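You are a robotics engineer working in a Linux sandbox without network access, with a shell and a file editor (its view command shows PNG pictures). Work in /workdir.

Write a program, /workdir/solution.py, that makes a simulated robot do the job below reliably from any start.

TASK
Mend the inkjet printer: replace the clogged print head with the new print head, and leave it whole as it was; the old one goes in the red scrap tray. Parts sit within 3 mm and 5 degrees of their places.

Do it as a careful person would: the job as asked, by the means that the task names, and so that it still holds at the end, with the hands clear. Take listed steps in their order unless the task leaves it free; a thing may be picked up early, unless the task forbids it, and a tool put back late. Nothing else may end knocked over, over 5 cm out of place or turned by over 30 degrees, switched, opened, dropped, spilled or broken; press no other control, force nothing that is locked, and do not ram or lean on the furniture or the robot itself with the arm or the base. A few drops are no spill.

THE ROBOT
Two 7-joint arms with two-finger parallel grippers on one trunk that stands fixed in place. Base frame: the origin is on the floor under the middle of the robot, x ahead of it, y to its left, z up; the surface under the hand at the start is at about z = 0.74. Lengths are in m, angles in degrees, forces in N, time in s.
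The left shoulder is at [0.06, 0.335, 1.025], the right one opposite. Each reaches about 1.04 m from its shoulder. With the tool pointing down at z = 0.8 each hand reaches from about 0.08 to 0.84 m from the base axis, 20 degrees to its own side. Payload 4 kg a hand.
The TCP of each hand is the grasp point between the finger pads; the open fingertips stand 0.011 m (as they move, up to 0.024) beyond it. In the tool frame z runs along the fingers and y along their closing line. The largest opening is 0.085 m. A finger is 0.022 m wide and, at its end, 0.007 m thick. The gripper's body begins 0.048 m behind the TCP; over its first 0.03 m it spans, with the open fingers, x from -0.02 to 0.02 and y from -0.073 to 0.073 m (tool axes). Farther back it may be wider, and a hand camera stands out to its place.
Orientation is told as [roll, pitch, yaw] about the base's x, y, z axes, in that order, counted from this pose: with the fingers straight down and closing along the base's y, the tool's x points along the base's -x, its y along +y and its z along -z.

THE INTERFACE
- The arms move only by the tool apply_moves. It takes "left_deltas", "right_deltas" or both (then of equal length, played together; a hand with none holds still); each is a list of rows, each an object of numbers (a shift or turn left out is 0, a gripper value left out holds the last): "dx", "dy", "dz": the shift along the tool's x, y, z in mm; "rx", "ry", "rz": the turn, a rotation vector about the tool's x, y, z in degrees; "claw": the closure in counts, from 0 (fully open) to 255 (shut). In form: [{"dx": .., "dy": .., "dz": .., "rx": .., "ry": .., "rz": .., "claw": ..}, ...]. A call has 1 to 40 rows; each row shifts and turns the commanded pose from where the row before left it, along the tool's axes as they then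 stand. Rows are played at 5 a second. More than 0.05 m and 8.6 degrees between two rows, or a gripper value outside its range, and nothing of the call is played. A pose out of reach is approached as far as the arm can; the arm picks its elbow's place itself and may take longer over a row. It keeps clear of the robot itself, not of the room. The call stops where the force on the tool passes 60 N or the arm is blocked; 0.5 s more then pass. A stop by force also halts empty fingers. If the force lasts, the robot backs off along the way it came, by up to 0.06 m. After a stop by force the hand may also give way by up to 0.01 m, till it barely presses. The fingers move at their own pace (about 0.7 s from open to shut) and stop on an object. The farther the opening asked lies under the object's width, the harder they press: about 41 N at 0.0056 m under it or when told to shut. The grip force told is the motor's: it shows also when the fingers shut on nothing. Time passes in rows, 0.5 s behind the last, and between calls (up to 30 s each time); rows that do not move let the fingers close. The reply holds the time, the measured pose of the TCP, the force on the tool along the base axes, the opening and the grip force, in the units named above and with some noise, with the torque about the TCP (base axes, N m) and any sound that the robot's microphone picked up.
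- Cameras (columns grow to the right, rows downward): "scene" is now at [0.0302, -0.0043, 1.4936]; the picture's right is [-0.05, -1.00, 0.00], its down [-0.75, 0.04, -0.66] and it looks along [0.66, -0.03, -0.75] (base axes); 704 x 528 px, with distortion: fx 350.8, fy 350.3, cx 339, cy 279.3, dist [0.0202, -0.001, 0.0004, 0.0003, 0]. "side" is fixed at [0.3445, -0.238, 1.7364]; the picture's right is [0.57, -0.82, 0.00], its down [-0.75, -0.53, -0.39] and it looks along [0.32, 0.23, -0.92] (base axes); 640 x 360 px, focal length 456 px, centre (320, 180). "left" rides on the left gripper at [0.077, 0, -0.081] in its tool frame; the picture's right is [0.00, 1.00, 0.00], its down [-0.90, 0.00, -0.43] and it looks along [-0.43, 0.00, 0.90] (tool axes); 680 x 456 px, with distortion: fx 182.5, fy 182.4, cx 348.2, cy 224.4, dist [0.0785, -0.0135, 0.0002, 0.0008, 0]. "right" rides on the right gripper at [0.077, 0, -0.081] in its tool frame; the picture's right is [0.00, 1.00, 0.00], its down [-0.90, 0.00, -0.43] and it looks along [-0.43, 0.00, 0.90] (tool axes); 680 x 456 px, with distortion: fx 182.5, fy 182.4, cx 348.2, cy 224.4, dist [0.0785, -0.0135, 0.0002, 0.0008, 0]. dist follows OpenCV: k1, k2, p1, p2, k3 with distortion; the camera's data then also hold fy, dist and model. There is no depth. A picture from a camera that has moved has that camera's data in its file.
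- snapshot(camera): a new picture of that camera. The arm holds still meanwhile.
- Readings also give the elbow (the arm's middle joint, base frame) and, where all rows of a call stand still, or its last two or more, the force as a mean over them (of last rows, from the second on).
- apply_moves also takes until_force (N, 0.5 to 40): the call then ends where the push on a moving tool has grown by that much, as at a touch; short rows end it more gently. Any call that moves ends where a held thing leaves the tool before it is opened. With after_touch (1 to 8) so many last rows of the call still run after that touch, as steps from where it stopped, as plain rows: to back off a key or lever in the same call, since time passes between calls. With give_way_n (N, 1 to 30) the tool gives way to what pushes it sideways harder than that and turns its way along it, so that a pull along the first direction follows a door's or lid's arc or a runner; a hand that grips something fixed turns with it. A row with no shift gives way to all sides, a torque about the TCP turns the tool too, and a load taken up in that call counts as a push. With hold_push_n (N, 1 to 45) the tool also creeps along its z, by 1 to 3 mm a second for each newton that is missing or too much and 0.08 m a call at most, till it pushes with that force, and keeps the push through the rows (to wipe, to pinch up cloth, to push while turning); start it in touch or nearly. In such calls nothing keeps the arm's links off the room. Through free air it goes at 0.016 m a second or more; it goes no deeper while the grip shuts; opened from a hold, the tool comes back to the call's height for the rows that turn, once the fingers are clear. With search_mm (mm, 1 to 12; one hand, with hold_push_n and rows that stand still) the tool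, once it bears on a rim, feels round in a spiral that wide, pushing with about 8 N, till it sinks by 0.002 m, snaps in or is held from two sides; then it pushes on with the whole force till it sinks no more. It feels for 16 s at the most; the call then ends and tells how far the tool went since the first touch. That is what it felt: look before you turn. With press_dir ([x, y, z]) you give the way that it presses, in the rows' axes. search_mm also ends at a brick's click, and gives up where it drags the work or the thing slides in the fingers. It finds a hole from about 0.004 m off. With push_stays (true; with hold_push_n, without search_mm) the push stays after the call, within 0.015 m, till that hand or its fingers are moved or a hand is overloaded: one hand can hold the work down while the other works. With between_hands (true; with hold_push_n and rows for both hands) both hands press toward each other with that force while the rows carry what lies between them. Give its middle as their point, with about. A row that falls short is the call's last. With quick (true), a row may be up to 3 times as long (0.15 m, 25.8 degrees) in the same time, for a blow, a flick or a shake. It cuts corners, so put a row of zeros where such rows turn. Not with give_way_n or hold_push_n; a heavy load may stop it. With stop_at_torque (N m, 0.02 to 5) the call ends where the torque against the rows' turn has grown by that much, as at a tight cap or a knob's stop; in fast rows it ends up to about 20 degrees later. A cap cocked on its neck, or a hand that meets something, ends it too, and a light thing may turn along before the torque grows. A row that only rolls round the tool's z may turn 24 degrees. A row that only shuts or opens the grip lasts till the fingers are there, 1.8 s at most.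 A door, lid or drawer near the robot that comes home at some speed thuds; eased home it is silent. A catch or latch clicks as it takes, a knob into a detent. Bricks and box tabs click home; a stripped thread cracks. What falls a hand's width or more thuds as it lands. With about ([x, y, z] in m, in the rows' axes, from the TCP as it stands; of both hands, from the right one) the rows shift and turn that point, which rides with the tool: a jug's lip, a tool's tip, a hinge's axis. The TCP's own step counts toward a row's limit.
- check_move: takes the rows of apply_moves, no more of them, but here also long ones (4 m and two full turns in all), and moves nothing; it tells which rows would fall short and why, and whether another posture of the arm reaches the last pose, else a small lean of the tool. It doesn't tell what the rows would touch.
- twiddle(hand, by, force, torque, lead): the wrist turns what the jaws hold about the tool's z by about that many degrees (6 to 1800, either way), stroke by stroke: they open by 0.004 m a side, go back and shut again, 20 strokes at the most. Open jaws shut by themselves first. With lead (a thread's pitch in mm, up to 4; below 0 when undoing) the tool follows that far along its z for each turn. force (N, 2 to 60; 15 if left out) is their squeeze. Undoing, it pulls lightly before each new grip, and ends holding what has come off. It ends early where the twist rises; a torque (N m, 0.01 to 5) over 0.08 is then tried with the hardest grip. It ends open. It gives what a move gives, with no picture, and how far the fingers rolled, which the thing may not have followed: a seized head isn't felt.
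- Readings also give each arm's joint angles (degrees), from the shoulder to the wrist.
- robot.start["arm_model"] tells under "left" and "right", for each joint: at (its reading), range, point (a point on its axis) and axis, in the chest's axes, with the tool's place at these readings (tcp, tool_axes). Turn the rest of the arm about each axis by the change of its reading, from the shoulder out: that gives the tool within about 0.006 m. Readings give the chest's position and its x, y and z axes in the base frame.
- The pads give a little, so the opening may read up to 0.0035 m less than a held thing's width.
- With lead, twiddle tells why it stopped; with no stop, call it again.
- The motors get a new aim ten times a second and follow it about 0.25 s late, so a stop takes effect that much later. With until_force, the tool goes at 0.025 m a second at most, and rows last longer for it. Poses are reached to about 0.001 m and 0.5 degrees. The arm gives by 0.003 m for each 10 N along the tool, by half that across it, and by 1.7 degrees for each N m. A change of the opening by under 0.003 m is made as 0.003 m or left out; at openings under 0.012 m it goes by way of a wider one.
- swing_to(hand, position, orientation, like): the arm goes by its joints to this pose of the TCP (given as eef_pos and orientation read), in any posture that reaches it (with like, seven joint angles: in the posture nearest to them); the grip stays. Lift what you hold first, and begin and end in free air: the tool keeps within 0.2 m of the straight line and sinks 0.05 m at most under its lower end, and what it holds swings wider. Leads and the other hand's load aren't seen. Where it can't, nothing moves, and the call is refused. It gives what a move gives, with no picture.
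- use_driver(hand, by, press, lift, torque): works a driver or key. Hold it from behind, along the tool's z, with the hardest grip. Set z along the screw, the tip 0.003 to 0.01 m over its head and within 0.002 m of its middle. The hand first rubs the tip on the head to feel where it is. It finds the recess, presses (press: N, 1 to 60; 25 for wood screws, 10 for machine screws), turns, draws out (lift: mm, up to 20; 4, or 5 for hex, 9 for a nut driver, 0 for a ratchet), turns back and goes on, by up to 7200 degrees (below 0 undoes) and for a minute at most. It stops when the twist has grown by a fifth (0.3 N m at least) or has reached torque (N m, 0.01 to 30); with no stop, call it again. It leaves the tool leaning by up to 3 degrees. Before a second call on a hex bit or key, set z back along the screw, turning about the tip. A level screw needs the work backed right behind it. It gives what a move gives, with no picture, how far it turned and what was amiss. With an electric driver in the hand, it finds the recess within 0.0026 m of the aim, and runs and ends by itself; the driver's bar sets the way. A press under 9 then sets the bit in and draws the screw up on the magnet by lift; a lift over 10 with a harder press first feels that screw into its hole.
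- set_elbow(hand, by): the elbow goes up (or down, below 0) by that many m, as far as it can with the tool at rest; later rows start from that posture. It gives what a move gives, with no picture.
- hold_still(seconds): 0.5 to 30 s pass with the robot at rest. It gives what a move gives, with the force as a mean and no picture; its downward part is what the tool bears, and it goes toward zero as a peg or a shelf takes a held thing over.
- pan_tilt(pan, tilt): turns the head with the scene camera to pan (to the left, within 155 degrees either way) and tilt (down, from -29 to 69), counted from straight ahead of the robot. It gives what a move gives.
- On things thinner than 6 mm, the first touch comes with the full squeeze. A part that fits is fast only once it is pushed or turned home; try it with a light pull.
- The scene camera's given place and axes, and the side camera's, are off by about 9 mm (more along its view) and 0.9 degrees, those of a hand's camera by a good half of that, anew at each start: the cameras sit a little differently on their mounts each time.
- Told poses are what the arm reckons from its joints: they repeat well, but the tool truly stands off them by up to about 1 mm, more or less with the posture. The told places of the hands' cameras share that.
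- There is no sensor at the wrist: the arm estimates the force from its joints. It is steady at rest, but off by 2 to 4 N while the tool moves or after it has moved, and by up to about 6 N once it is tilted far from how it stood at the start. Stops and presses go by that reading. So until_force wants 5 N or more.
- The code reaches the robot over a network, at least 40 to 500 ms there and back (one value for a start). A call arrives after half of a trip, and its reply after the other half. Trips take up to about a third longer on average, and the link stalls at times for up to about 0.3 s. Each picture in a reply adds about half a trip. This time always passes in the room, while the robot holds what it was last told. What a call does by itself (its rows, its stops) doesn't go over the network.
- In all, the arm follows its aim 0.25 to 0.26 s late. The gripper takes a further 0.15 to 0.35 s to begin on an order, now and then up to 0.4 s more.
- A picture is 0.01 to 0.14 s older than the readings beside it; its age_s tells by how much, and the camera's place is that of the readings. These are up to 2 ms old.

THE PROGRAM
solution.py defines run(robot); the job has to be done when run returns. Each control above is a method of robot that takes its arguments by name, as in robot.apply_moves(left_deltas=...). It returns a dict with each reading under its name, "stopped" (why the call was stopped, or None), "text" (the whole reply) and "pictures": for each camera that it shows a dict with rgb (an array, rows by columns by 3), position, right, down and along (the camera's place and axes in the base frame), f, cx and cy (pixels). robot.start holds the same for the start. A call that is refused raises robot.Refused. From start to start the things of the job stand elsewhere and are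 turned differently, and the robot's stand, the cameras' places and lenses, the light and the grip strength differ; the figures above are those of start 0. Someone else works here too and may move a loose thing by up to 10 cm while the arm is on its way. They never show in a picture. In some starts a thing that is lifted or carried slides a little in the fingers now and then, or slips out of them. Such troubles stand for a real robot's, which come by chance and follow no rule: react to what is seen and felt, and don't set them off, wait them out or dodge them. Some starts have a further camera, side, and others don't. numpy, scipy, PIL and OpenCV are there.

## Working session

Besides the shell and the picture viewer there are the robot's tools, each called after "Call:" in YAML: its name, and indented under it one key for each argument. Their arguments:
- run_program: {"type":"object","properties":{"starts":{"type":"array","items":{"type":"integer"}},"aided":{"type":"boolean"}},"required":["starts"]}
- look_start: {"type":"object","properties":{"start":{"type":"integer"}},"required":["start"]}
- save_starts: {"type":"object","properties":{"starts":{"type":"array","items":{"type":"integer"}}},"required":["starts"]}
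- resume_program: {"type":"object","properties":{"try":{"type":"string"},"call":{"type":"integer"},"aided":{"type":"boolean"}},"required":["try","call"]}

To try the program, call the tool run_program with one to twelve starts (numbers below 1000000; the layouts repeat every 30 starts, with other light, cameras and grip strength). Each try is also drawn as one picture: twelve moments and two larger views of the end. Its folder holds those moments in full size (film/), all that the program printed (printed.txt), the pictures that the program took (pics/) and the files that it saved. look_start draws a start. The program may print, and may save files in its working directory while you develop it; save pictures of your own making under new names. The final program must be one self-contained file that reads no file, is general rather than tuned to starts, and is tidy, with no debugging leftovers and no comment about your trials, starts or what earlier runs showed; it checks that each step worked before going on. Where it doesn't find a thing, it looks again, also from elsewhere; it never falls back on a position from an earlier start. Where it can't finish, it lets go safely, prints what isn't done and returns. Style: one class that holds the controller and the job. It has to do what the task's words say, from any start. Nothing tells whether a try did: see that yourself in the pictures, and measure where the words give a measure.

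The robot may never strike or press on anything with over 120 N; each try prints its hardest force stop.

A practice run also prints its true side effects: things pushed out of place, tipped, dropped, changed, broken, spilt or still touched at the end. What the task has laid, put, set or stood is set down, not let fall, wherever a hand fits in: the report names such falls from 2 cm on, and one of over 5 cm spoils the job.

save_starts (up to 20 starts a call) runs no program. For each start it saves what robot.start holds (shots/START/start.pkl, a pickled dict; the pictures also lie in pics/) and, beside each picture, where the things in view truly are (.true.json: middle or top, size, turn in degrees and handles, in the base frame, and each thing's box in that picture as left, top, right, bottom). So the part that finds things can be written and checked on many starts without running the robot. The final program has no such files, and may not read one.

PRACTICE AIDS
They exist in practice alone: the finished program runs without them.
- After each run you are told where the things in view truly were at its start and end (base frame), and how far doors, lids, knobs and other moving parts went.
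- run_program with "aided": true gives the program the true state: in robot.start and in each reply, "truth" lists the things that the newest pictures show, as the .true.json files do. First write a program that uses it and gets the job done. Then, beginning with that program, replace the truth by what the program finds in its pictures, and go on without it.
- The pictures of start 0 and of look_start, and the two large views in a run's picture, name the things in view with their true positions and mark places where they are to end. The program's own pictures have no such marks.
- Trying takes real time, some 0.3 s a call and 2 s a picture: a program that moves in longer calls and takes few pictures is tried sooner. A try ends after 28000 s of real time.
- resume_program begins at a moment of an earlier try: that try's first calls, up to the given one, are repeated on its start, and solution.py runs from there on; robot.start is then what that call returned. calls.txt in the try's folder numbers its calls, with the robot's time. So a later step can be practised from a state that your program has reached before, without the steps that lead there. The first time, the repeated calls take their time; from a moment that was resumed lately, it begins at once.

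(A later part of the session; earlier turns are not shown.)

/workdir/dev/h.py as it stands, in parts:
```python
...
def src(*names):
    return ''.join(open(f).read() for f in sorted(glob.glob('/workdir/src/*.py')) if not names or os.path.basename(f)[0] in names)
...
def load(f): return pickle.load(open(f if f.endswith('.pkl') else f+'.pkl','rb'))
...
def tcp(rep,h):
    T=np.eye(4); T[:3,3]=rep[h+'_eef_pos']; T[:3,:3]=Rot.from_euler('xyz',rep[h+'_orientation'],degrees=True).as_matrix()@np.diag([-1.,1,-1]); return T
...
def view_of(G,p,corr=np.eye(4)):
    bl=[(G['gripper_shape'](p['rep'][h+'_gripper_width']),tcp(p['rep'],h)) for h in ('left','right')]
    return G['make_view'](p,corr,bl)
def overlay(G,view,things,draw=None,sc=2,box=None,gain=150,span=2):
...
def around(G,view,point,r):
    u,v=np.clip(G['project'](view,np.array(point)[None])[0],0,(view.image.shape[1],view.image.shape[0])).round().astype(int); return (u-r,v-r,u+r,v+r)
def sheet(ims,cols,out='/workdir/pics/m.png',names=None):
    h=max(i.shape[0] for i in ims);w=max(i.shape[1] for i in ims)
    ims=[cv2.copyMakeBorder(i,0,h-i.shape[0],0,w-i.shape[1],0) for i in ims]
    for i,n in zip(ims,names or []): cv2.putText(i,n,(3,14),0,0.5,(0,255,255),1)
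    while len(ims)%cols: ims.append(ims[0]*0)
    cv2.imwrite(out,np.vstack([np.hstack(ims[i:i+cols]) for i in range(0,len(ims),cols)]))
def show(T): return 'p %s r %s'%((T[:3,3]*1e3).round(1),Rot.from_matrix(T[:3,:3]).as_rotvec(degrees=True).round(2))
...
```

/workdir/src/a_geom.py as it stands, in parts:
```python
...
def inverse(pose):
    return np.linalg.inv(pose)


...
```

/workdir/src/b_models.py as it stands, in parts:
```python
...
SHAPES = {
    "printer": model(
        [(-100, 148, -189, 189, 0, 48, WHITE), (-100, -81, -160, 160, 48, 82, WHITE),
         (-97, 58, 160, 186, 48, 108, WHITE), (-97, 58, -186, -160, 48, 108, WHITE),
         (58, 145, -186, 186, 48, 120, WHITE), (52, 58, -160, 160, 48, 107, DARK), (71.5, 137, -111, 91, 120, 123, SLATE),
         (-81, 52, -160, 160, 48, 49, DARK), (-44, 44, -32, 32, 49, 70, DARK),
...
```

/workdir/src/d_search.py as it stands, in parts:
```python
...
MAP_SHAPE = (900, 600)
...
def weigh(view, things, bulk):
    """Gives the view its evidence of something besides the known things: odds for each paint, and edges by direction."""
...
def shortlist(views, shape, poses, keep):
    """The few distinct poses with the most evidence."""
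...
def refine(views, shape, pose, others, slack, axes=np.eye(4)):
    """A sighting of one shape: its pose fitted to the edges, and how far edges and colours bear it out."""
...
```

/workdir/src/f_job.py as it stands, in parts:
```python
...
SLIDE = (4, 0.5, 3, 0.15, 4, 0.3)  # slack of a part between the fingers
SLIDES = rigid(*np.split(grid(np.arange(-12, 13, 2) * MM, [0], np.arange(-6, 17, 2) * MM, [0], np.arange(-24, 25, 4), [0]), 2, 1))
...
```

```bash
cd /workdir && sed -n 519,600p runs/012_start0/printed.txt | cut -c1-230; cat dev/h.py
```

```text
SLIDE to p[665.6, -242.3, 740.4] yaw 0.7 tilt 0.2
      #400 apply r 1 t 863.4 [0.5888, -0.2709, 0.9491] [-0.2, 0.6, 91.0] F [1.2, -0.3, 0.2] w 0.0451 j [5, 35, -3, 76, 3, 69, -98]   
      #402 apply r 11 t 867.0 [0.4926, -0.2866, 0.8899] [-0.2, 0.3, 91.4] F [0.8, 0.5, -0.8] w 0.0451 j [4, 27, -3, 102, 2, 50, -96]   
      #403 apply r 12 t 870.2 [0.4928, -0.2866, 0.8297] [-0.1, -0.2, 91.4] F [1.1, -0.7, -1.0] w 0.0451 j [2, 33, -4, 106, 3, 41, -97] {'until_force': 7}  
      #404 apply r 1 t 871.8 [0.4932, -0.2867, 0.8303] [-0.2, -0.2, 91.0] F [3.2, 1.3, 0.1] w 0.02 j [3, 33, -4, 106, 3, 41, -97]   
      #405 apply r 13 t 875.2 [0.5576, -0.2692, 0.8264] [0.9, 1.0, 90.1] F [-21.9, -5.7, 0.4] w 0.02 j [6, 41, -2, 91, 3, 49, -100]   
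      #406 apply r 1 t 877.1 [0.5604, -0.2689, 0.8264] [0.8, 0.7, 90.1] F [2.0, 0.1, -1.3] w 0.0448 j [6, 41, -2, 91, 3, 49, -99]   
      #407 apply r 7 t 879.2 [0.5731, -0.2653, 0.8904] [-0.1, 0.2, 91.1] F [2.6, 0.0, -0.5] w 0.0448 j [6, 36, -2, 85, 2, 58, -98]   
      #408 apply r 4 t 880.8 [0.5613, -0.2679, 0.8865] [1.0, 0.7, 90.3] F [1.5, 0.0, -0.9] w 0.0448 j [6, 36, -2, 87, 2, 58, -98]   
      #409 apply r 1 t 882.5 [0.5613, -0.2679, 0.8864] [1.0, 0.7, 90.3] F [1.5, -0.1, -0.9] w 0.0848 j [6, 36, -2, 87, 2, 58, -98]   
      #411 apply r 8 t 885.6 [0.6482, -0.2441, 0.9395] [-0.1, 0.1, 83.9] F [0.8, -0.9, -0.4] w 0.0848 j [8, 44, 1, 61, 0, 75, -104]   
      #412 apply r 3 t 887.0 [0.65, -0.2441, 0.9405] [-0.1, 0.1, 83.9] F [0.8, -0.6, -0.3] w 0.0848 j [8, 44, 1, 61, 0, 76, -104]   
      #413 apply r 3 t 888.4 [0.6489, -0.243, 0.9406] [-0.1, 0.1, 83.9] F [1.8, -0.6, -1.4] w 0.0848 j [9, 44, 1, 61, 0, 75, -104]   
      #414 apply r 3 t 889.8 [0.6488, -0.244, 0.9397] [-0.1, -0.4, 83.4] F [1.1, -0.3, -0.3] w 0.0848 j [8, 44, 0, 61, -1, 75, -104]   
    look 063_right
      #417 apply r 18 t 895.1 [0.6492, -0.2441, 0.9397] [0.2, -0.2, -171.0] F [1.0, -1.4, -1.3] w 0.0848 j [-2, 46, -24, 60, 18, 77, -10]   
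    look 064_right
      #420 apply r 18 t 900.5 [0.6495, -0.2435, 0.9393] [-0.1, 0.0, -66.2] F [1.2, -1.5, -0.1] w 0.0848 j [-11, 51, -47, 59, 35, 82, 85]   
      #421 apply r 3 t 901.9 [0.6492, -0.2444, 0.9407] [-0.1, 0.0, -66.2] F [1.8, -0.8, -0.9] w 0.0848 j [-11, 51, -47, 59, 35, 82, 85]   
      #422 apply r 3 t 903.3 [0.6495, -0.2435, 0.9393] [-0.1, 0.0, -66.2] F [1.2, -0.3, -0.2] w 0.0848 j [-11, 51, -47, 59, 35, 82, 85]   
      #423 apply r 3 t 904.7 [0.6484, -0.2437, 0.9407] [-0.1, 0.0, -66.2] F [0.4, -0.4, 0.1] w 0.0848 j [-11, 51, -47, 60, 35, 82, 85]   
    look 065_right
    fit share 0.82 mount p[-0.0, -0.1, 0.1] r[-0.0, 0.1, 0.1]
  measured printer: p[651.1, -246.8, 740.1] yaw 0.7 tilt 0.2 ERR [-0.9, -1.8, 0.1] dyaw 0.7 (true tilt 0) mount p[-0.8, 0.2, -6.4] r[-0.1, 0.2, -0.3]
      #425 apply r 1 t 911.1 [0.6484, -0.2438, 0.9407] [0.1, 0.5, -66.2] F [1.2, 0.1, -1.0] w 0.0448 j [-11, 51, -47, 60, 35, 82, 85]   
      #427 apply r 32 t 918.9 [0.5594, -0.2819, 0.8902] [-0.3, 0.3, 90.9] F [1.7, -0.3, -0.7] w 0.0448 j [5, 34, 0, 89, 1, 56, -95]   
      #428 apply r 13 t 922.2 [0.5596, -0.2825, 0.8298] [-0.2, 0.3, 90.4] F [1.6, -0.5, -1.3] w 0.0448 j [6, 39, 0, 93, 0, 48, -95] {'until_force': 7}  
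      #429 apply r 1 t 924.4 [0.56, -0.2823, 0.8305] [-0.2, 0.3, 90.1] F [1.4, -1.3, -1.1] w 0.02 j [6, 39, 0, 92, 0, 48, -95]   
      #430 apply r 4 t 926.0 [0.5604, -0.2823, 0.8304] [0.9, 0.3, 90.2] F [-21.2, -7.2, 6.5] w 0.02 j [6, 40, 0, 91, 0, 50, -95]   
      #431 apply r 1 t 928.2 [0.5603, -0.2823, 0.8303] [0.8, 0.4, 90.1] F [1.5, -1.7, -1.2] w 0.0448 j [6, 40, 1, 91, 0, 50, -95]   
      #432 apply r 7 t 930.4 [0.5734, -0.2782, 0.8901] [-0.3, 0.4, 91.1] F [1.0, -0.2, 0.2] w 0.0448 j [6, 36, 1, 86, 0, 58, -94]   
      #433 apply r 4 t 932.0 [0.5614, -0.2817, 0.8901] [0.8, 0.4, 90.2] F [0.9, -1.5, -1.0] w 0.0448 j [6, 35, 1, 87, 0, 58, -95]   
      #434 apply r 1 t 933.6 [0.5614, -0.2817, 0.8901] [0.8, 0.4, 90.2] F [0.9, -1.5, -1.0] w 0.0848 j [6, 35, 1, 87, 0, 58, -95]   
      #436 apply r 8 t 936.6 [0.6518, -0.2471, 0.9399] [-0.1, -0.1, 83.3] F [1.0, -0.7, 0.2] w 0.0848 j [10, 44, 4, 60, -3, 76, -103]   
    look 066_right
      #439 apply r 18 t 942.0 [0.6521, -0.2475, 0.9398] [0.0, -0.5, -171.8] F [1.3, -1.2, -0.7] w 0.0848 j [-1, 46, -20, 59, 15, 78, -8]   
      #440 apply r 3 t 943.4 [0.6523, -0.2464, 0.9408] [-0.4, 0.1, -171.3] F [1.7, -0.2, -0.7] w 0.0848 j [-1, 46, -21, 60, 15, 77, -8]   
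      #441 apply r 3 t 944.8 [0.6523, -0.247, 0.9393] [0.1, 0.0, -171.3] F [1.8, -0.3, -1.1] w 0.0848 j [-1, 46, -20, 60, 15, 77, -8]   
      #442 apply r 3 t 946.2 [0.6524, -0.2471, 0.9406] [0.1, 0.0, -171.8] F [0.7, 1.1, -0.9] w 0.0848 j [-1, 46, -20, 59, 15, 77, -9]   
    look 067_right
      #445 apply r 18 t 951.5 [0.6523, -0.247, 0.9404] [0.3, 0.0, -66.4] F [1.7, -1.1, -0.6] w 0.0848 j [-10, 50, -43, 59, 32, 80, 87]   
    look 068_right
    fit share 0.84 mount p[0.0, -0.1, 0.1] r[-0.0, -0.1, -0.0]
  measured printer: p[651.0, -247.0, 740.1] yaw 0.7 tilt 0.2 ERR [-1.0, -2.0, 0.1] dyaw 0.7 (true tilt 0) mount p[-0.8, 0.1, -6.2] r[-0.1, 0.2, -0.3]
      #447 apply r 1 t 957.8 [0.6523, -0.247, 0.9403] [0.3, 0.0, -66.4] F [1.8, -1.2, -0.6] w 0.0448 j [-10, 50, -43, 59, 32, 80, 87]   
      #449 apply r 32 t 965.6 [0.5587, -0.2835, 0.8902] [-0.1, 0.1, 91.0] F [2.7, -1.6, -0.1] w 0.0448 j [8, 34, 4, 89, -3, 57, -92]   
      #450 apply r 13 t 969.0 [0.5596, -0.2845, 0.8304] [0.0, 0.1, 90.5] F [1.6, -0.6, 0.4] w 0.0448 j [7, 39, 3, 92, -2, 48, -93] {'until_force': 7}  
      #451 apply r 1 t 970.6 [0.56, -0.2844, 0.8308] [-0.2, 0.1, 90.3] F [4.0, -2.8, 0.4] w 0.02 j [7, 39, 3, 92, -2, 48, -93]   
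      #452 apply r 4 t 972.3 [0.5604, -0.2843, 0.8307] [0.9, 0.2, 90.2] F [-19.9, -8.9, 8.1] w 0.02 j [7, 40, 3, 91, -2, 50, -93]   
      #453 apply r 1 t 974.1 [0.5616, -0.2842, 0.8306] [0.8, 0.2, 90.1] F [0.9, -0.7, -0.4] w 0.0448 j [7, 40, 3, 91, -3, 50, -93]   
      #454 apply r 7 t 976.3 [0.573, -0.2782, 0.8903] [0.0, 0.2, 91.0] F [1.6, -1.2, -1.3] w 0.0448 j [8, 36, 4, 86, -2, 58, -93]   
      #455 apply r 4 t 977.9 [0.5631, -0.2837, 0.8907] [0.9, 0.2, 90.2] F [1.3, -0.8, -1.2] w 0.0448 j [8, 35, 4, 87, -3, 59, -93]   
      #456 apply r 1 t 979.5 [0.5631, -0.2837, 0.8906] [0.9, 0.2, 90.2] F [1.3, -0.8, -1.2] w 0.0848 j [8, 35, 4, 87, -3, 59, -93]   
      #458 apply r 8 t 982.6 [0.651, -0.248, 0.9399] [0.0, 0.1, 83.5] F [1.6, -0.2, -0.9] w 0.0848 j [11, 44, 7, 60, -5, 76, -102]   
      #459 apply r 3 t 984.0 [0.6529, -0.2479, 0.9404] [0.0, 0.1, 83.0] F [1.9, 0.1, -1.0] w 0.0848 j [11, 44, 7, 60, -5, 76, -102]   
      #460 apply r 3 t 985.4 [0.6522, -0.2472, 0.9401] [0.0, 0.1, 83.5] F [1.8, -0.9, -1.0] w 0.0848 j [11, 44, 7, 60, -5, 76, -102]   
    look 069_right
      #463 apply r 18 t 990.8 [0.6522, -0.2475, 0.9396] [-0.2, 0.1, -171.7] F [2.6, 0.7, -1.6] w 0.0848 j [0, 46, -18, 60, 13, 76, -7]   
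    look 070_right
      #466 apply r 18 t 996.2 [0.6524, -0.2471, 0.94] [0.1, 0.0, -66.7] F [1.2, -1.1, -0.3] w 0.0848 j [-9, 50, -41, 59, 30, 80, 88]   
    look 071_right
    fit share 0.84 mount p[0.1, 0.1, -0.1] r[0.0, -0.0, -0.0]
  measured printer: p[651.0, -247.0, 740.1] yaw 0.7 tilt 0.1 ERR [-1.0, -2.0, 0.1] dyaw 0.7 (true tilt 0) mount p[-0.7, 0.2, -6.4] r[-0.1, 0.2, -0.3]
      #469 apply r 23 t 1007.1 [0.3203, -0.5213, 1.0204] [0.0, -0.2, 145.3] F [1.8, -1.2, -0.4] w 0.0848 j [-45, 5, -10, 107, 1, 69, 1]   
      #470 apply r 3 t 1008.5 [0.3205, -0.5205, 1.0201] [0.0, -0.2, 144.8] F [1.1, -0.7, -1.0] w 0.0848 j [-45, 4, -10, 107, 1, 69, 0]   
The new head and both cartridges are seated, and the old head lies in the tray.
real time 1134 s, cpu 156 s
import sys,glob,pickle,json,os,time
import numpy as np, cv2
def src(*names):
    return ''.join(open(f).read() for f in sorted(glob.glob('/workdir/src/*.py')) if not names or os.path.basename(f)[0] in names)
NAMES={'colour cartridge':'colour ink cartridge','black cartridge':'black ink cartridge','old head':'clogged print head','new head':'new print head','tray':'red scrap tray','printer':'inkjet printer'}
def load(f): return pickle.load(open(f if f.endswith('.pkl') else f+'.pkl','rb'))
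from scipy.spatial.transform import Rotation as Rot
def tcp(rep,h):
    T=np.eye(4); T[:3,3]=rep[h+'_eef_pos']; T[:3,:3]=Rot.from_euler('xyz',rep[h+'_orientation'],degrees=True).as_matrix()@np.diag([-1.,1,-1]); return T
def truth(p,name):
    for o in p['truth'] or []:
        if o['name']==NAMES[name]:
            T=np.eye(4); T[:3,3]=o['centre']; T[:3,:3]=Rot.from_euler('z',o['yaw']+90,degrees=True).as_matrix()
            if name=='printer': T[:3,3]-=T[:3,0]*0.024; T[2,3]=0.74
            if name=='tray': T[2,3]=0.74
            return T
def view_of(G,p,corr=np.eye(4)):
    bl=[(G['gripper_shape'](p['rep'][h+'_gripper_width']),tcp(p['rep'],h)) for h in ('left','right')]
    return G['make_view'](p,corr,bl)
def overlay(G,view,things,draw=None,sc=2,box=None,gain=150,span=2):
    im=np.clip(view.image[...,::-1]*gain,0,255).astype(np.uint8)
    if box is None: box=(0,0,im.shape[1],im.shape[0])
    x0,y0,x1,y1=box; im=cv2.copyMakeBorder(im,300,300,300,300,0)[y0+300:y1+300,x0+300:x1+300]
    im=cv2.resize(im,None,fx=sc,fy=sc,interpolation=cv2.INTER_CUBIC)
    for t in (things if draw is None else draw):
        m=G['match_edges'](view,*t,things,span); px=(G['project'](view,m.points)-(x0,y0)+.5)*sc-.5
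        for q,s,o in zip(px,m.strength,m.offsets):
            if 0<=q[0]<im.shape[1]-1 and 0<=q[1]<im.shape[0]-1: cv2.circle(im,(int(q[0]*16),int(q[1]*16)),12,(0,255,0) if s>.4 and abs(o)<.8 else (0,0,255),-1,cv2.LINE_AA,4)
    return im
def around(G,view,point,r):
    u,v=np.clip(G['project'](view,np.array(point)[None])[0],0,(view.image.shape[1],view.image.shape[0])).round().astype(int); return (u-r,v-r,u+r,v+r)
def sheet(ims,cols,out='/workdir/pics/m.png',names=None):
    h=max(i.shape[0] for i in ims);w=max(i.shape[1] for i in ims)
    ims=[cv2.copyMakeBorder(i,0,h-i.shape[0],0,w-i.shape[1],0) for i in ims]
    for i,n in zip(ims,names or []): cv2.putText(i,n,(3,14),0,0.5,(0,255,255),1)
    while len(ims)%cols: ims.append(ims[0]*0)
    cv2.imwrite(out,np.vstack([np.hstack(ims[i:i+cols]) for i in range(0,len(ims),cols)]))
def show(T): return 'p %s r %s'%((T[:3,3]*1e3).round(1),Rot.from_matrix(T[:3,:3]).as_rotvec(degrees=True).round(2))
np.set_printoptions(suppress=True,linewidth=200)
def ortho(G,view,pose,axis,level,lo,hi,res=3,gain=150,gridmm=10):
    ax=[k for k in range(3) if k!=axis]
    a=np.arange(lo[0],hi[0],1/res); b=np.arange(lo[1],hi[1],1/res)
    P=np.zeros((len(a),len(b),3)); P[...,ax[0]]=a[:,None]; P[...,ax[1]]=b[None]; P[...,axis]=level
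    px=G['project'](view,G['place'](pose,P.reshape(-1,3)*1e-3)).reshape(len(a),len(b),2).astype(np.float32)
    im=np.clip(cv2.remap(view.image,px,None,cv2.INTER_CUBIC)[...,::-1]*gain,0,255).astype(np.uint8)
    for x in range(int(np.ceil(lo[0]/gridmm))*gridmm,int(hi[0]),gridmm):
        r=int((x-lo[0])*res); im[r,::5]=(0,255,0); cv2.putText(im,str(x),(0,r),0,0.33,(0,0,255),1)
    for y in range(int(np.ceil(lo[1]/gridmm))*gridmm,int(hi[1]),gridmm):
        c=int((y-lo[1])*res); im[::5,c]=(0,255,0); cv2.putText(im,str(y),(c,im.shape[0]-3),0,0.33,(0,0,255),1)
    return im
def dataset(G,pat='*',hand='right'):
    """yields (file, picture, view, {name: pose}) with the true poses of upright things"""
    C=load('/workdir/dev/cal')
    for d,(P,mt) in C.items():
        known={}
        for f in sorted(glob.glob(f'/workdir/runs/{d}/*.pkl')):
            p=load(f)
            for n in NAMES:
                T=truth(p,n)
                if T is not None:
                    o=[o for o in p['truth'] if o['name']==NAMES[n]][0]
                    if o['tilt']<=2: known[n]=T
                    else: known.pop(n,None)
            import fnmatch
            if p['hand']==hand and fnmatch.fnmatch(os.path.basename(f)[3:-4],pat): yield d[4:]+'/'+os.path.basename(f)[:-4],p,view_of(G,p,mt if hand=='right' else np.eye(4)),dict(known)
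def shot(i,cam='scene'):
    s=pickle.load(open(f'/workdir/shots/{i}/start.pkl','rb'))
    return dict(s['pictures'][cam],hand=cam,rep=s,truth=json.load(open(f'/workdir/shots/{i}/pics/000_{cam}.true.json'))['things'])
```

```bash
cd /workdir && cat dev/t11.py; grep -n -B3 -A1 "vs ref [12][0-9]\.\|vs ref [3-9]\." runs/012_start*/printed.txt | cut -c1-230; grep -h "vs ref" runs/012_start*/printed.txt | cut -c1-200
```

```text
from h import *
G={}; exec(src('a','b','c','d'),G); globals().update({k:v for k,v in G.items() if k[0]!='_'})
none=np.zeros(MAP_SHAPE,bool); rng=np.random.default_rng(0)
SL=grid(np.arange(-12,13,2.),[0],np.arange(-6,17,2.),[0],np.arange(-24,25,4.),[0]); SLIDES=rigid(SL[:,:3]*MM,SL[:,3:])
for pat in ('held_*','over_*'):
  for f,p,v,K in dataset(G,pat):
    n={'colour':'colour cartridge','black':'black cartridge','old':'old head','new':'new head'}[f.split('_')[-1]]
    if truth(p,n) is None or n not in K or f[:6] in('start5','start7'): continue
    tool=tcp(p['rep'],'right'); oth=[(SHAPES[m],T) for m,T in K.items() if m!=n]
    t=time.time(); weigh(v,oth,none); guess=tool@rigid(np.r_[rng.uniform(-.007,.007),0,rng.uniform(-.008,0)],(0,rng.uniform(-10,10),0))@inverse(tool)@K[n]
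    r=best_sighting([v],SHAPES[n],shortlist([v],SHAPES[n],tool@SLIDES@inverse(tool)@guess,3),oth,(4,.5,3,.15,4,.3),tool)
    print(f,show(inverse(K[n])@r.pose),'e %.2f c %.2f o %.2f t %.1f'%(r.edges,r.colours,r.odds,time.time()-t))
runs/012_start0/printed.txt-183-    look 031_right
runs/012_start0/printed.txt-184-    sighting e 0.76 c 0.63 o 0.54 SURE p[594.2, -332.4, 812.6] yaw -135.8 tilt 93.5
runs/012_start0/printed.txt-185-  grip known colour cartridge: p[592.0, -334.1, 814.7] yaw -135.8 tilt 90.0 ERR [-2.0, -0.1, -0.3] dyaw 0.2 (true tilt 90)
runs/012_start0/printed.txt:186:  grip seen  colour cartridge: p[594.2, -332.4, 812.6] yaw -135.8 tilt 93.5 ERR [0.2, 1.6, -2.4] dyaw 0.2 (true tilt 90) | vs ref 3.5 mm 3.5 deg
runs/012_start0/printed.txt-187-PUT colour cartridge table
--
runs/012_start0/printed.txt-191-    look 032_right
runs/012_start0/printed.txt-192-    sighting e 0.71 c 0.91 o 0.51 SURE p[413.4, -409.2, 775.2] yaw 44.8 tilt 5.4
runs/012_start0/printed.txt-193-  grip known colour cartridge: p[407.3, -414.6, 775.3] yaw 44.8 tilt 0.3 ERR [-5.7, -5.6, -0.7] dyaw -0.2 (true tilt 12)
runs/012_start0/printed.txt:194:  grip seen  colour cartridge: p[413.4, -409.2, 775.2] yaw 44.8 tilt 5.4 ERR [0.4, -0.2, -0.8] dyaw -0.2 (true tilt 12) | vs ref 6.7 mm 9.1 deg
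runs/012_start0/printed.txt-195-      #171 apply r 4 t 437.4 [0.388, -0.4325, 0.8044] [0.8, -36.1, 44.6] F [0.6, 0.1, -1.2] w 0.0308 j [-74, 42, -34, 132, -48, 19, -41]   
--
runs/012_start0/printed.txt-240-    look 036_right
runs/012_start0/printed.txt-241-    sighting e 0.58 c 0.87 o 0.50 SURE p[384.0, -324.6, 759.3] yaw 89.8 tilt 16.4
runs/012_start0/printed.txt-242-  grip known black cartridge: p[405.8, -324.9, 775.7] yaw 89.9 tilt 0.2 ERR [-0.2, -0.9, 0.7] dyaw 0.9 (true tilt 2)
runs/012_start0/printed.txt:243:  grip seen  black cartridge: p[384.0, -324.6, 759.3] yaw 89.8 tilt 16.4 ERR [-22.0, -0.6, -15.7] dyaw 0.8 (true tilt 2) | vs ref 27.2 mm 15.3 deg
runs/012_start0/printed.txt-244-Trying again: the black cartridge has slid in the fingers.
--
runs/012_start0/printed.txt-248-    look 037_right
runs/012_start0/printed.txt-249-    sighting e 0.75 c 0.92 o 0.93 SURE p[421.0, -325.0, 792.5] yaw 89.8 tilt 15.6
runs/012_start0/printed.txt-250-  grip known black cartridge: p[406.0, -324.6, 774.8] yaw 89.9 tilt 0.1 ERR [-17.0, -0.6, -21.2] dyaw 0.9 (true tilt 16)
runs/012_start0/printed.txt:251:  grip seen  black cartridge: p[421.0, -325.0, 792.5] yaw 89.8 tilt 15.6 ERR [-2.0, -1.0, -3.5] dyaw 0.8 (true tilt 16) | vs ref 23.3 mm 16.6 deg
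runs/012_start0/printed.txt-252-      #214 apply r 5 t 519.4 [0.4087, -0.3246, 0.8129] [-0.3, -0.9, -179.7] F [0.5, -0.2, 0.7] w 0.0532 j [-26, 34, -36, 121, 33, 36, -33]   
--
runs/012_start0/printed.txt-412-    look 052_right
runs/012_start0/printed.txt-413-    sighting e 0.59 c 0.89 o 0.52 SURE p[384.7, -326.4, 749.9] yaw 90.9 tilt 18.2
runs/012_start0/printed.txt-414-  grip known black cartridge: p[406.2, -325.8, 765.6] yaw 91.0 tilt 0.1 ERR [-1.8, -0.8, -0.4] dyaw 1.0 (true tilt 0)
runs/012_start0/printed.txt:415:  grip seen  black cartridge: p[384.7, -326.4, 749.9] yaw 90.9 tilt 18.2 ERR [-23.3, -1.4, -16.1] dyaw 0.9 (true tilt 0) | vs ref 26.7 mm 18.2 deg
runs/012_start0/printed.txt-416-PUT black cartridge printer
--
runs/012_start0/printed.txt-419-    look 053_right
runs/012_start0/printed.txt-420-    sighting e 0.82 c 0.93 o 0.96 SURE p[418.7, -316.7, 796.8] yaw 120.0 tilt 17.2
runs/012_start0/printed.txt-421-  grip known black cartridge: p[405.5, -324.0, 776.1] yaw 120.0 tilt 0.2 ERR [-14.5, -9.0, -22.9] dyaw 1.0 (true tilt 18)
runs/012_start0/printed.txt:422:  grip seen  black cartridge: p[418.7, -316.7, 796.8] yaw 120.0 tilt 17.2 ERR [-1.3, -1.7, -2.2] dyaw 1.0 (true tilt 18) | vs ref 25.6 mm 17.5 deg
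runs/012_start0/printed.txt-423-      #337 apply r 5 t 754.1 [0.4052, -0.3229, 0.8097] [0.3, 1.0, -150.0] F [1.1, -0.3, -0.8] w 0.0537 j [-24, 32, -33, 124, 34, 32, -5]   
--
runs/012_start0/printed.txt-497-    look 061_right
runs/012_start0/printed.txt-498-    sighting e 0.78 c 0.85 o 0.66 SURE p[589.2, -272.3, 905.3] yaw 1.6 tilt 0.8
runs/012_start0/printed.txt-499-  grip known colour cartridge: p[589.3, -271.8, 911.9] yaw 1.4 tilt 0.3 ERR [-0.7, -0.8, 4.9] dyaw 0.4 (true tilt 1)
runs/012_start0/printed.txt:500:  grip seen  colour cartridge: p[589.2, -272.3, 905.3] yaw 1.6 tilt 0.8 ERR [-0.8, -1.3, -1.7] dyaw 0.6 (true tilt 1) | vs ref 5.5 mm 0.6 deg
runs/012_start0/printed.txt-501-  confirm printer
  grip seen  colour cartridge: p[589.1, -271.6, 849.8] yaw 1.4 tilt 1.0 ERR [-0.9, -2.6, -0.2] dyaw 0.4 (true tilt 0) | vs ref 0.6 mm 0.9 deg
  grip seen  colour cartridge: p[594.2, -332.4, 812.6] yaw -135.8 tilt 93.5 ERR [0.2, 1.6, -2.4] dyaw 0.2 (true tilt 90) | vs ref 3.5 mm 3.5 deg
  grip seen  colour cartridge: p[413.4, -409.2, 775.2] yaw 44.8 tilt 5.4 ERR [0.4, -0.2, -0.8] dyaw -0.2 (true tilt 12) | vs ref 6.7 mm 9.1 deg
  grip seen  black cartridge: p[588.8, -244.0, 850.2] yaw 1.4 tilt 0.8 ERR [-1.2, -2.0, 0.2] dyaw 0.4 (true tilt 0) | vs ref 0.2 mm 1.0 deg
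  grip seen  black cartridge: p[384.0, -324.6, 759.3] yaw 89.8 tilt 16.4 ERR [-22.0, -0.6, -15.7] dyaw 0.8 (true tilt 2) | vs ref 27.2 mm 15.3 deg
  grip seen  black cartridge: p[421.0, -325.0, 792.5] yaw 89.8 tilt 15.6 ERR [-2.0, -1.0, -3.5] dyaw 0.8 (true tilt 16) | vs ref 23.3 mm 16.6 deg
  grip seen  old head: p[584.2, -258.8, 833.0] yaw 1.3 tilt 0.3 ERR [-0.8, -0.8, -2.0] dyaw 0.3 (true tilt 0) | vs ref 2.4 mm 0.4 deg
  grip seen  new head: p[767.8, 72.6, 763.4] yaw 90.1 tilt 0.4 ERR [0.8, 0.6, -1.6] dyaw 0.1 (true tilt 0) | vs ref 1.4 mm 0.4 deg
  grip seen  new head: p[401.0, -163.7, 770.8] yaw 75.0 tilt 2.0 ERR [-0.0, 0.3, -4.2] dyaw 0.0 (true tilt 0) | vs ref 2.2 mm 2.2 deg
  grip seen  new head: p[399.3, -167.0, 763.6] yaw 76.2 tilt 1.3 ERR [-0.7, -1.0, -1.4] dyaw 0.2 (true tilt 0) | vs ref 0.8 mm 1.3 deg
  grip seen  new head: p[583.4, -261.6, 873.9] yaw 1.5 tilt 0.1 ERR [-0.6, -1.6, -1.1] dyaw 0.5 (true tilt 0) | vs ref 1.5 mm 0.9 deg
  grip seen  black cartridge: p[384.7, -326.4, 749.9] yaw 90.9 tilt 18.2 ERR [-23.3, -1.4, -16.1] dyaw 0.9 (true tilt 0) | vs ref 26.7 mm 18.2 deg
  grip seen  black cartridge: p[418.7, -316.7, 796.8] yaw 120.0 tilt 17.2 ERR [-1.3, -1.7, -2.2] dyaw 1.0 (true tilt 18) | vs ref 25.6 mm 17.5 deg
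  grip seen  black cartridge: p[407.0, -324.7, 765.2] yaw 120.1 tilt 0.9 ERR [-1.0, -1.7, -0.8] dyaw 0.1 (true tilt 0) | vs ref 1.3 mm 0.8 deg
  grip seen  black cartridge: p[587.9, -244.2, 894.8] yaw 1.7 tilt 0.8 ERR [-0.1, -1.2, -0.2] dyaw -0.3 (true tilt 0) | vs ref 1.7 mm 0.1 deg
  grip seen  colour cartridge: p[407.1, -414.4, 765.0] yaw 46.3 tilt 1.1 ERR [-0.9, -1.4, -1.0] dyaw 0.3 (true tilt 0) | vs ref 1.3 mm 1.0 deg
  grip seen  colour cartridge: p[589.2, -272.3, 905.3] yaw 1.6 tilt 0.8 ERR [-0.8, -1.3, -1.7] dyaw 0.6 (true tilt 1) | vs ref 5.5 mm 0.6 deg
  grip seen  colour cartridge: p[561.1, -182.6, 850.7] yaw -0.1 tilt 0.7 ERR [0.1, -0.6, 0.7] dyaw -0.1 (true tilt 0) | vs ref 0.6 mm 0.6 deg
  grip seen  colour cartridge: p[376.6, -320.8, 774.4] yaw 89.7 tilt 1.6 ERR [0.6, 0.2, -0.6] dyaw -0.3 (true tilt 2) | vs ref 1.3 mm 1.1 deg
  grip seen  black cartridge: p[561.1, -154.8, 850.5] yaw -0.2 tilt 1.2 ERR [0.1, 0.2, 0.5] dyaw -0.2 (true tilt 0) | vs ref 0.5 mm 1.1 deg
  grip seen  black cartridge: p[376.5, -231.4, 775.0] yaw 104.7 tilt 0.3 ERR [-0.5, -0.4, -1.0] dyaw -0.3 (true tilt 1) | vs ref 1.3 mm 1.1 deg
  grip seen  old head: p[556.0, -170.9, 834.3] yaw -0.2 tilt 1.0 ERR [0.0, 0.1, -0.7] dyaw -0.2 (true tilt 0) | vs ref 0.7 mm 1.0 deg
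  grip seen  old head: p[569.6, 157.9, 777.3] yaw 59.7 tilt 3.5 ERR [-0.4, -0.1, -1.7] dyaw -0.3 (true tilt 0) | vs ref 0.7 mm 2.5 deg
  grip seen  new head: p[709.4, 174.7, 764.4] yaw -12.1 tilt 1.0 ERR [-0.6, 0.7, -0.6] dyaw -0.1 (true tilt 0) | vs ref 1.2 mm 1.0 deg
  grip seen  new head: p[377.4, -71.0, 774.0] yaw -0.3 tilt 0.9 ERR [0.4, 1.0, -1.0] dyaw -0.3 (true tilt 0) | vs ref 0.7 mm 0.2 deg
  grip seen  new head: p[376.5, -72.2, 764.1] yaw -0.6 tilt 0.7 ERR [-0.5, -0.2, -0.9] dyaw 0.4 (true tilt 0) | vs ref 0.6 mm 0.8 deg
  grip seen  new head: p[556.4, -171.2, 874.1] yaw -0.2 tilt 1.0 ERR [-0.6, -0.2, -0.9] dyaw -0.2 (true tilt 0) | vs ref 0.3 mm 0.5 deg
  grip seen  black cartridge: p[377.2, -232.5, 765.6] yaw 104.9 tilt 0.5 ERR [-0.8, -0.5, -0.4] dyaw -0.1 (true tilt 0) | vs ref 0.7 mm 0.5 deg
  grip seen  black cartridge: p[561.1, -154.5, 895.5] yaw -0.8 tilt 1.1 ERR [0.1, 0.5, -0.5] dyaw 0.2 (true tilt 0) | vs ref 0.9 mm 0.5 deg
  grip seen  colour cartridge: p[376.3, -321.6, 765.3] yaw 89.9 tilt 2.1 ERR [0.3, -0.6, -0.7] dyaw -0.1 (true tilt 0) | vs ref 0.8 mm 2.2 deg
  grip seen  colour cartridge: p[562.1, -180.8, 911.6] yaw -0.4 tilt 0.4 ERR [0.1, 0.2, -1.4] dyaw -0.4 (true tilt 0) | vs ref 1.1 mm 2.0 deg
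```

```bash
cd /workdir && cat > dev/t16.py <<'EOF'
from h import *
G={}; exec(src('a','b','c','d','e','f'),G); globals().update({k:v for k,v in G.items() if k[0]!='_'})
none=np.zeros(MAP_SHAPE,bool); ims=[];names=[]
for f in sys.argv[1:]:
    p=load('/workdir/runs/'+f); st=p['state']; h=st['held']; v=view_of(G,p,st['mounts'][p['hand']])
    tool=tcp(p['rep'],h.hand); oth=[(SHAPES[m],T) for m,T in st['places'].items()]; sh=SHAPES[h.name]
    weigh(v,oth,none)
    for q in [tool@h.grip,*shortlist([v],sh,tool@SLIDES@h.grip,3)]:
        r=refine([v],sh,q,oth,SLIDE,tool); print(f,show(inverse(tool@h.grip)@r.pose),'e %.2f c %.2f o %.2f m %.2f'%(r.edges,r.colours,r.odds,r.merit))
        ims.append(overlay(G,v,[(sh,r.pose)]+oth,[(sh,r.pose)],2,around(G,v,tool[:3,3]+tool[:3,2]*.02,100))); names.append('%.2f'%r.merit)
sheet(ims,4,names=names)
EOF
cd dev && python3 t16.py 012_start0/036_right 012_start0/052_right 012_start0/061_right
```

```text
012_start0/036_right p [-0.6  1.  -0.7] r [ 0.07  0.05 -0.13] e 0.75 c 0.81 o 0.36 m 2.28
012_start0/036_right p [  0.2  21.8 -16.5] r [16.28 -0.01 -0.04] e 0.58 c 0.87 o 0.50 m 2.46
012_start0/036_right p [-0.5  1.4 -1.3] r [ 0.03  0.05 -0.13] e 0.76 c 0.82 o 0.36 m 2.30
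012_start0/036_right p [-0.6  0.8 -0.3] r [ 0.26  0.04 -0.12] e 0.75 c 0.82 o 0.36 m 2.28
012_start0/052_right p [-0.8 -0.3  0.4] r [ 0.61  0.   -0.05] e 0.80 c 0.76 o 0.35 m 2.26
012_start0/052_right p [ -0.2  21.6 -15.7] r [18.16 -0.03 -0.1 ] e 0.59 c 0.89 o 0.52 m 2.51
012_start0/052_right p [-0.7  0.2 -0.2] r [ 0.68 -0.   -0.07] e 0.77 c 0.78 o 0.36 m 2.27
012_start0/052_right p [-0.8 -0.3  0.4] r [ 0.61  0.   -0.05] e 0.80 c 0.76 o 0.35 m 2.26
012_start0/061_right p [-0.1 -1.2 -5.3] r [ 0.   -0.05  0.23] e 0.78 c 0.86 o 0.66 m 2.95
012_start0/061_right p [-0.2 -0.4 -6.6] r [-0.46 -0.04  0.19] e 0.78 c 0.85 o 0.66 m 2.95
012_start0/061_right p [-0.1 -1.  -5.7] r [-0.16 -0.05  0.23] e 0.79 c 0.85 o 0.66 m 2.95
012_start0/061_right p [ -0.9 -19.7  11.9] r [-12.16  -0.03  -0.03] e 0.57 c 0.72 o 0.29 m 1.88
```

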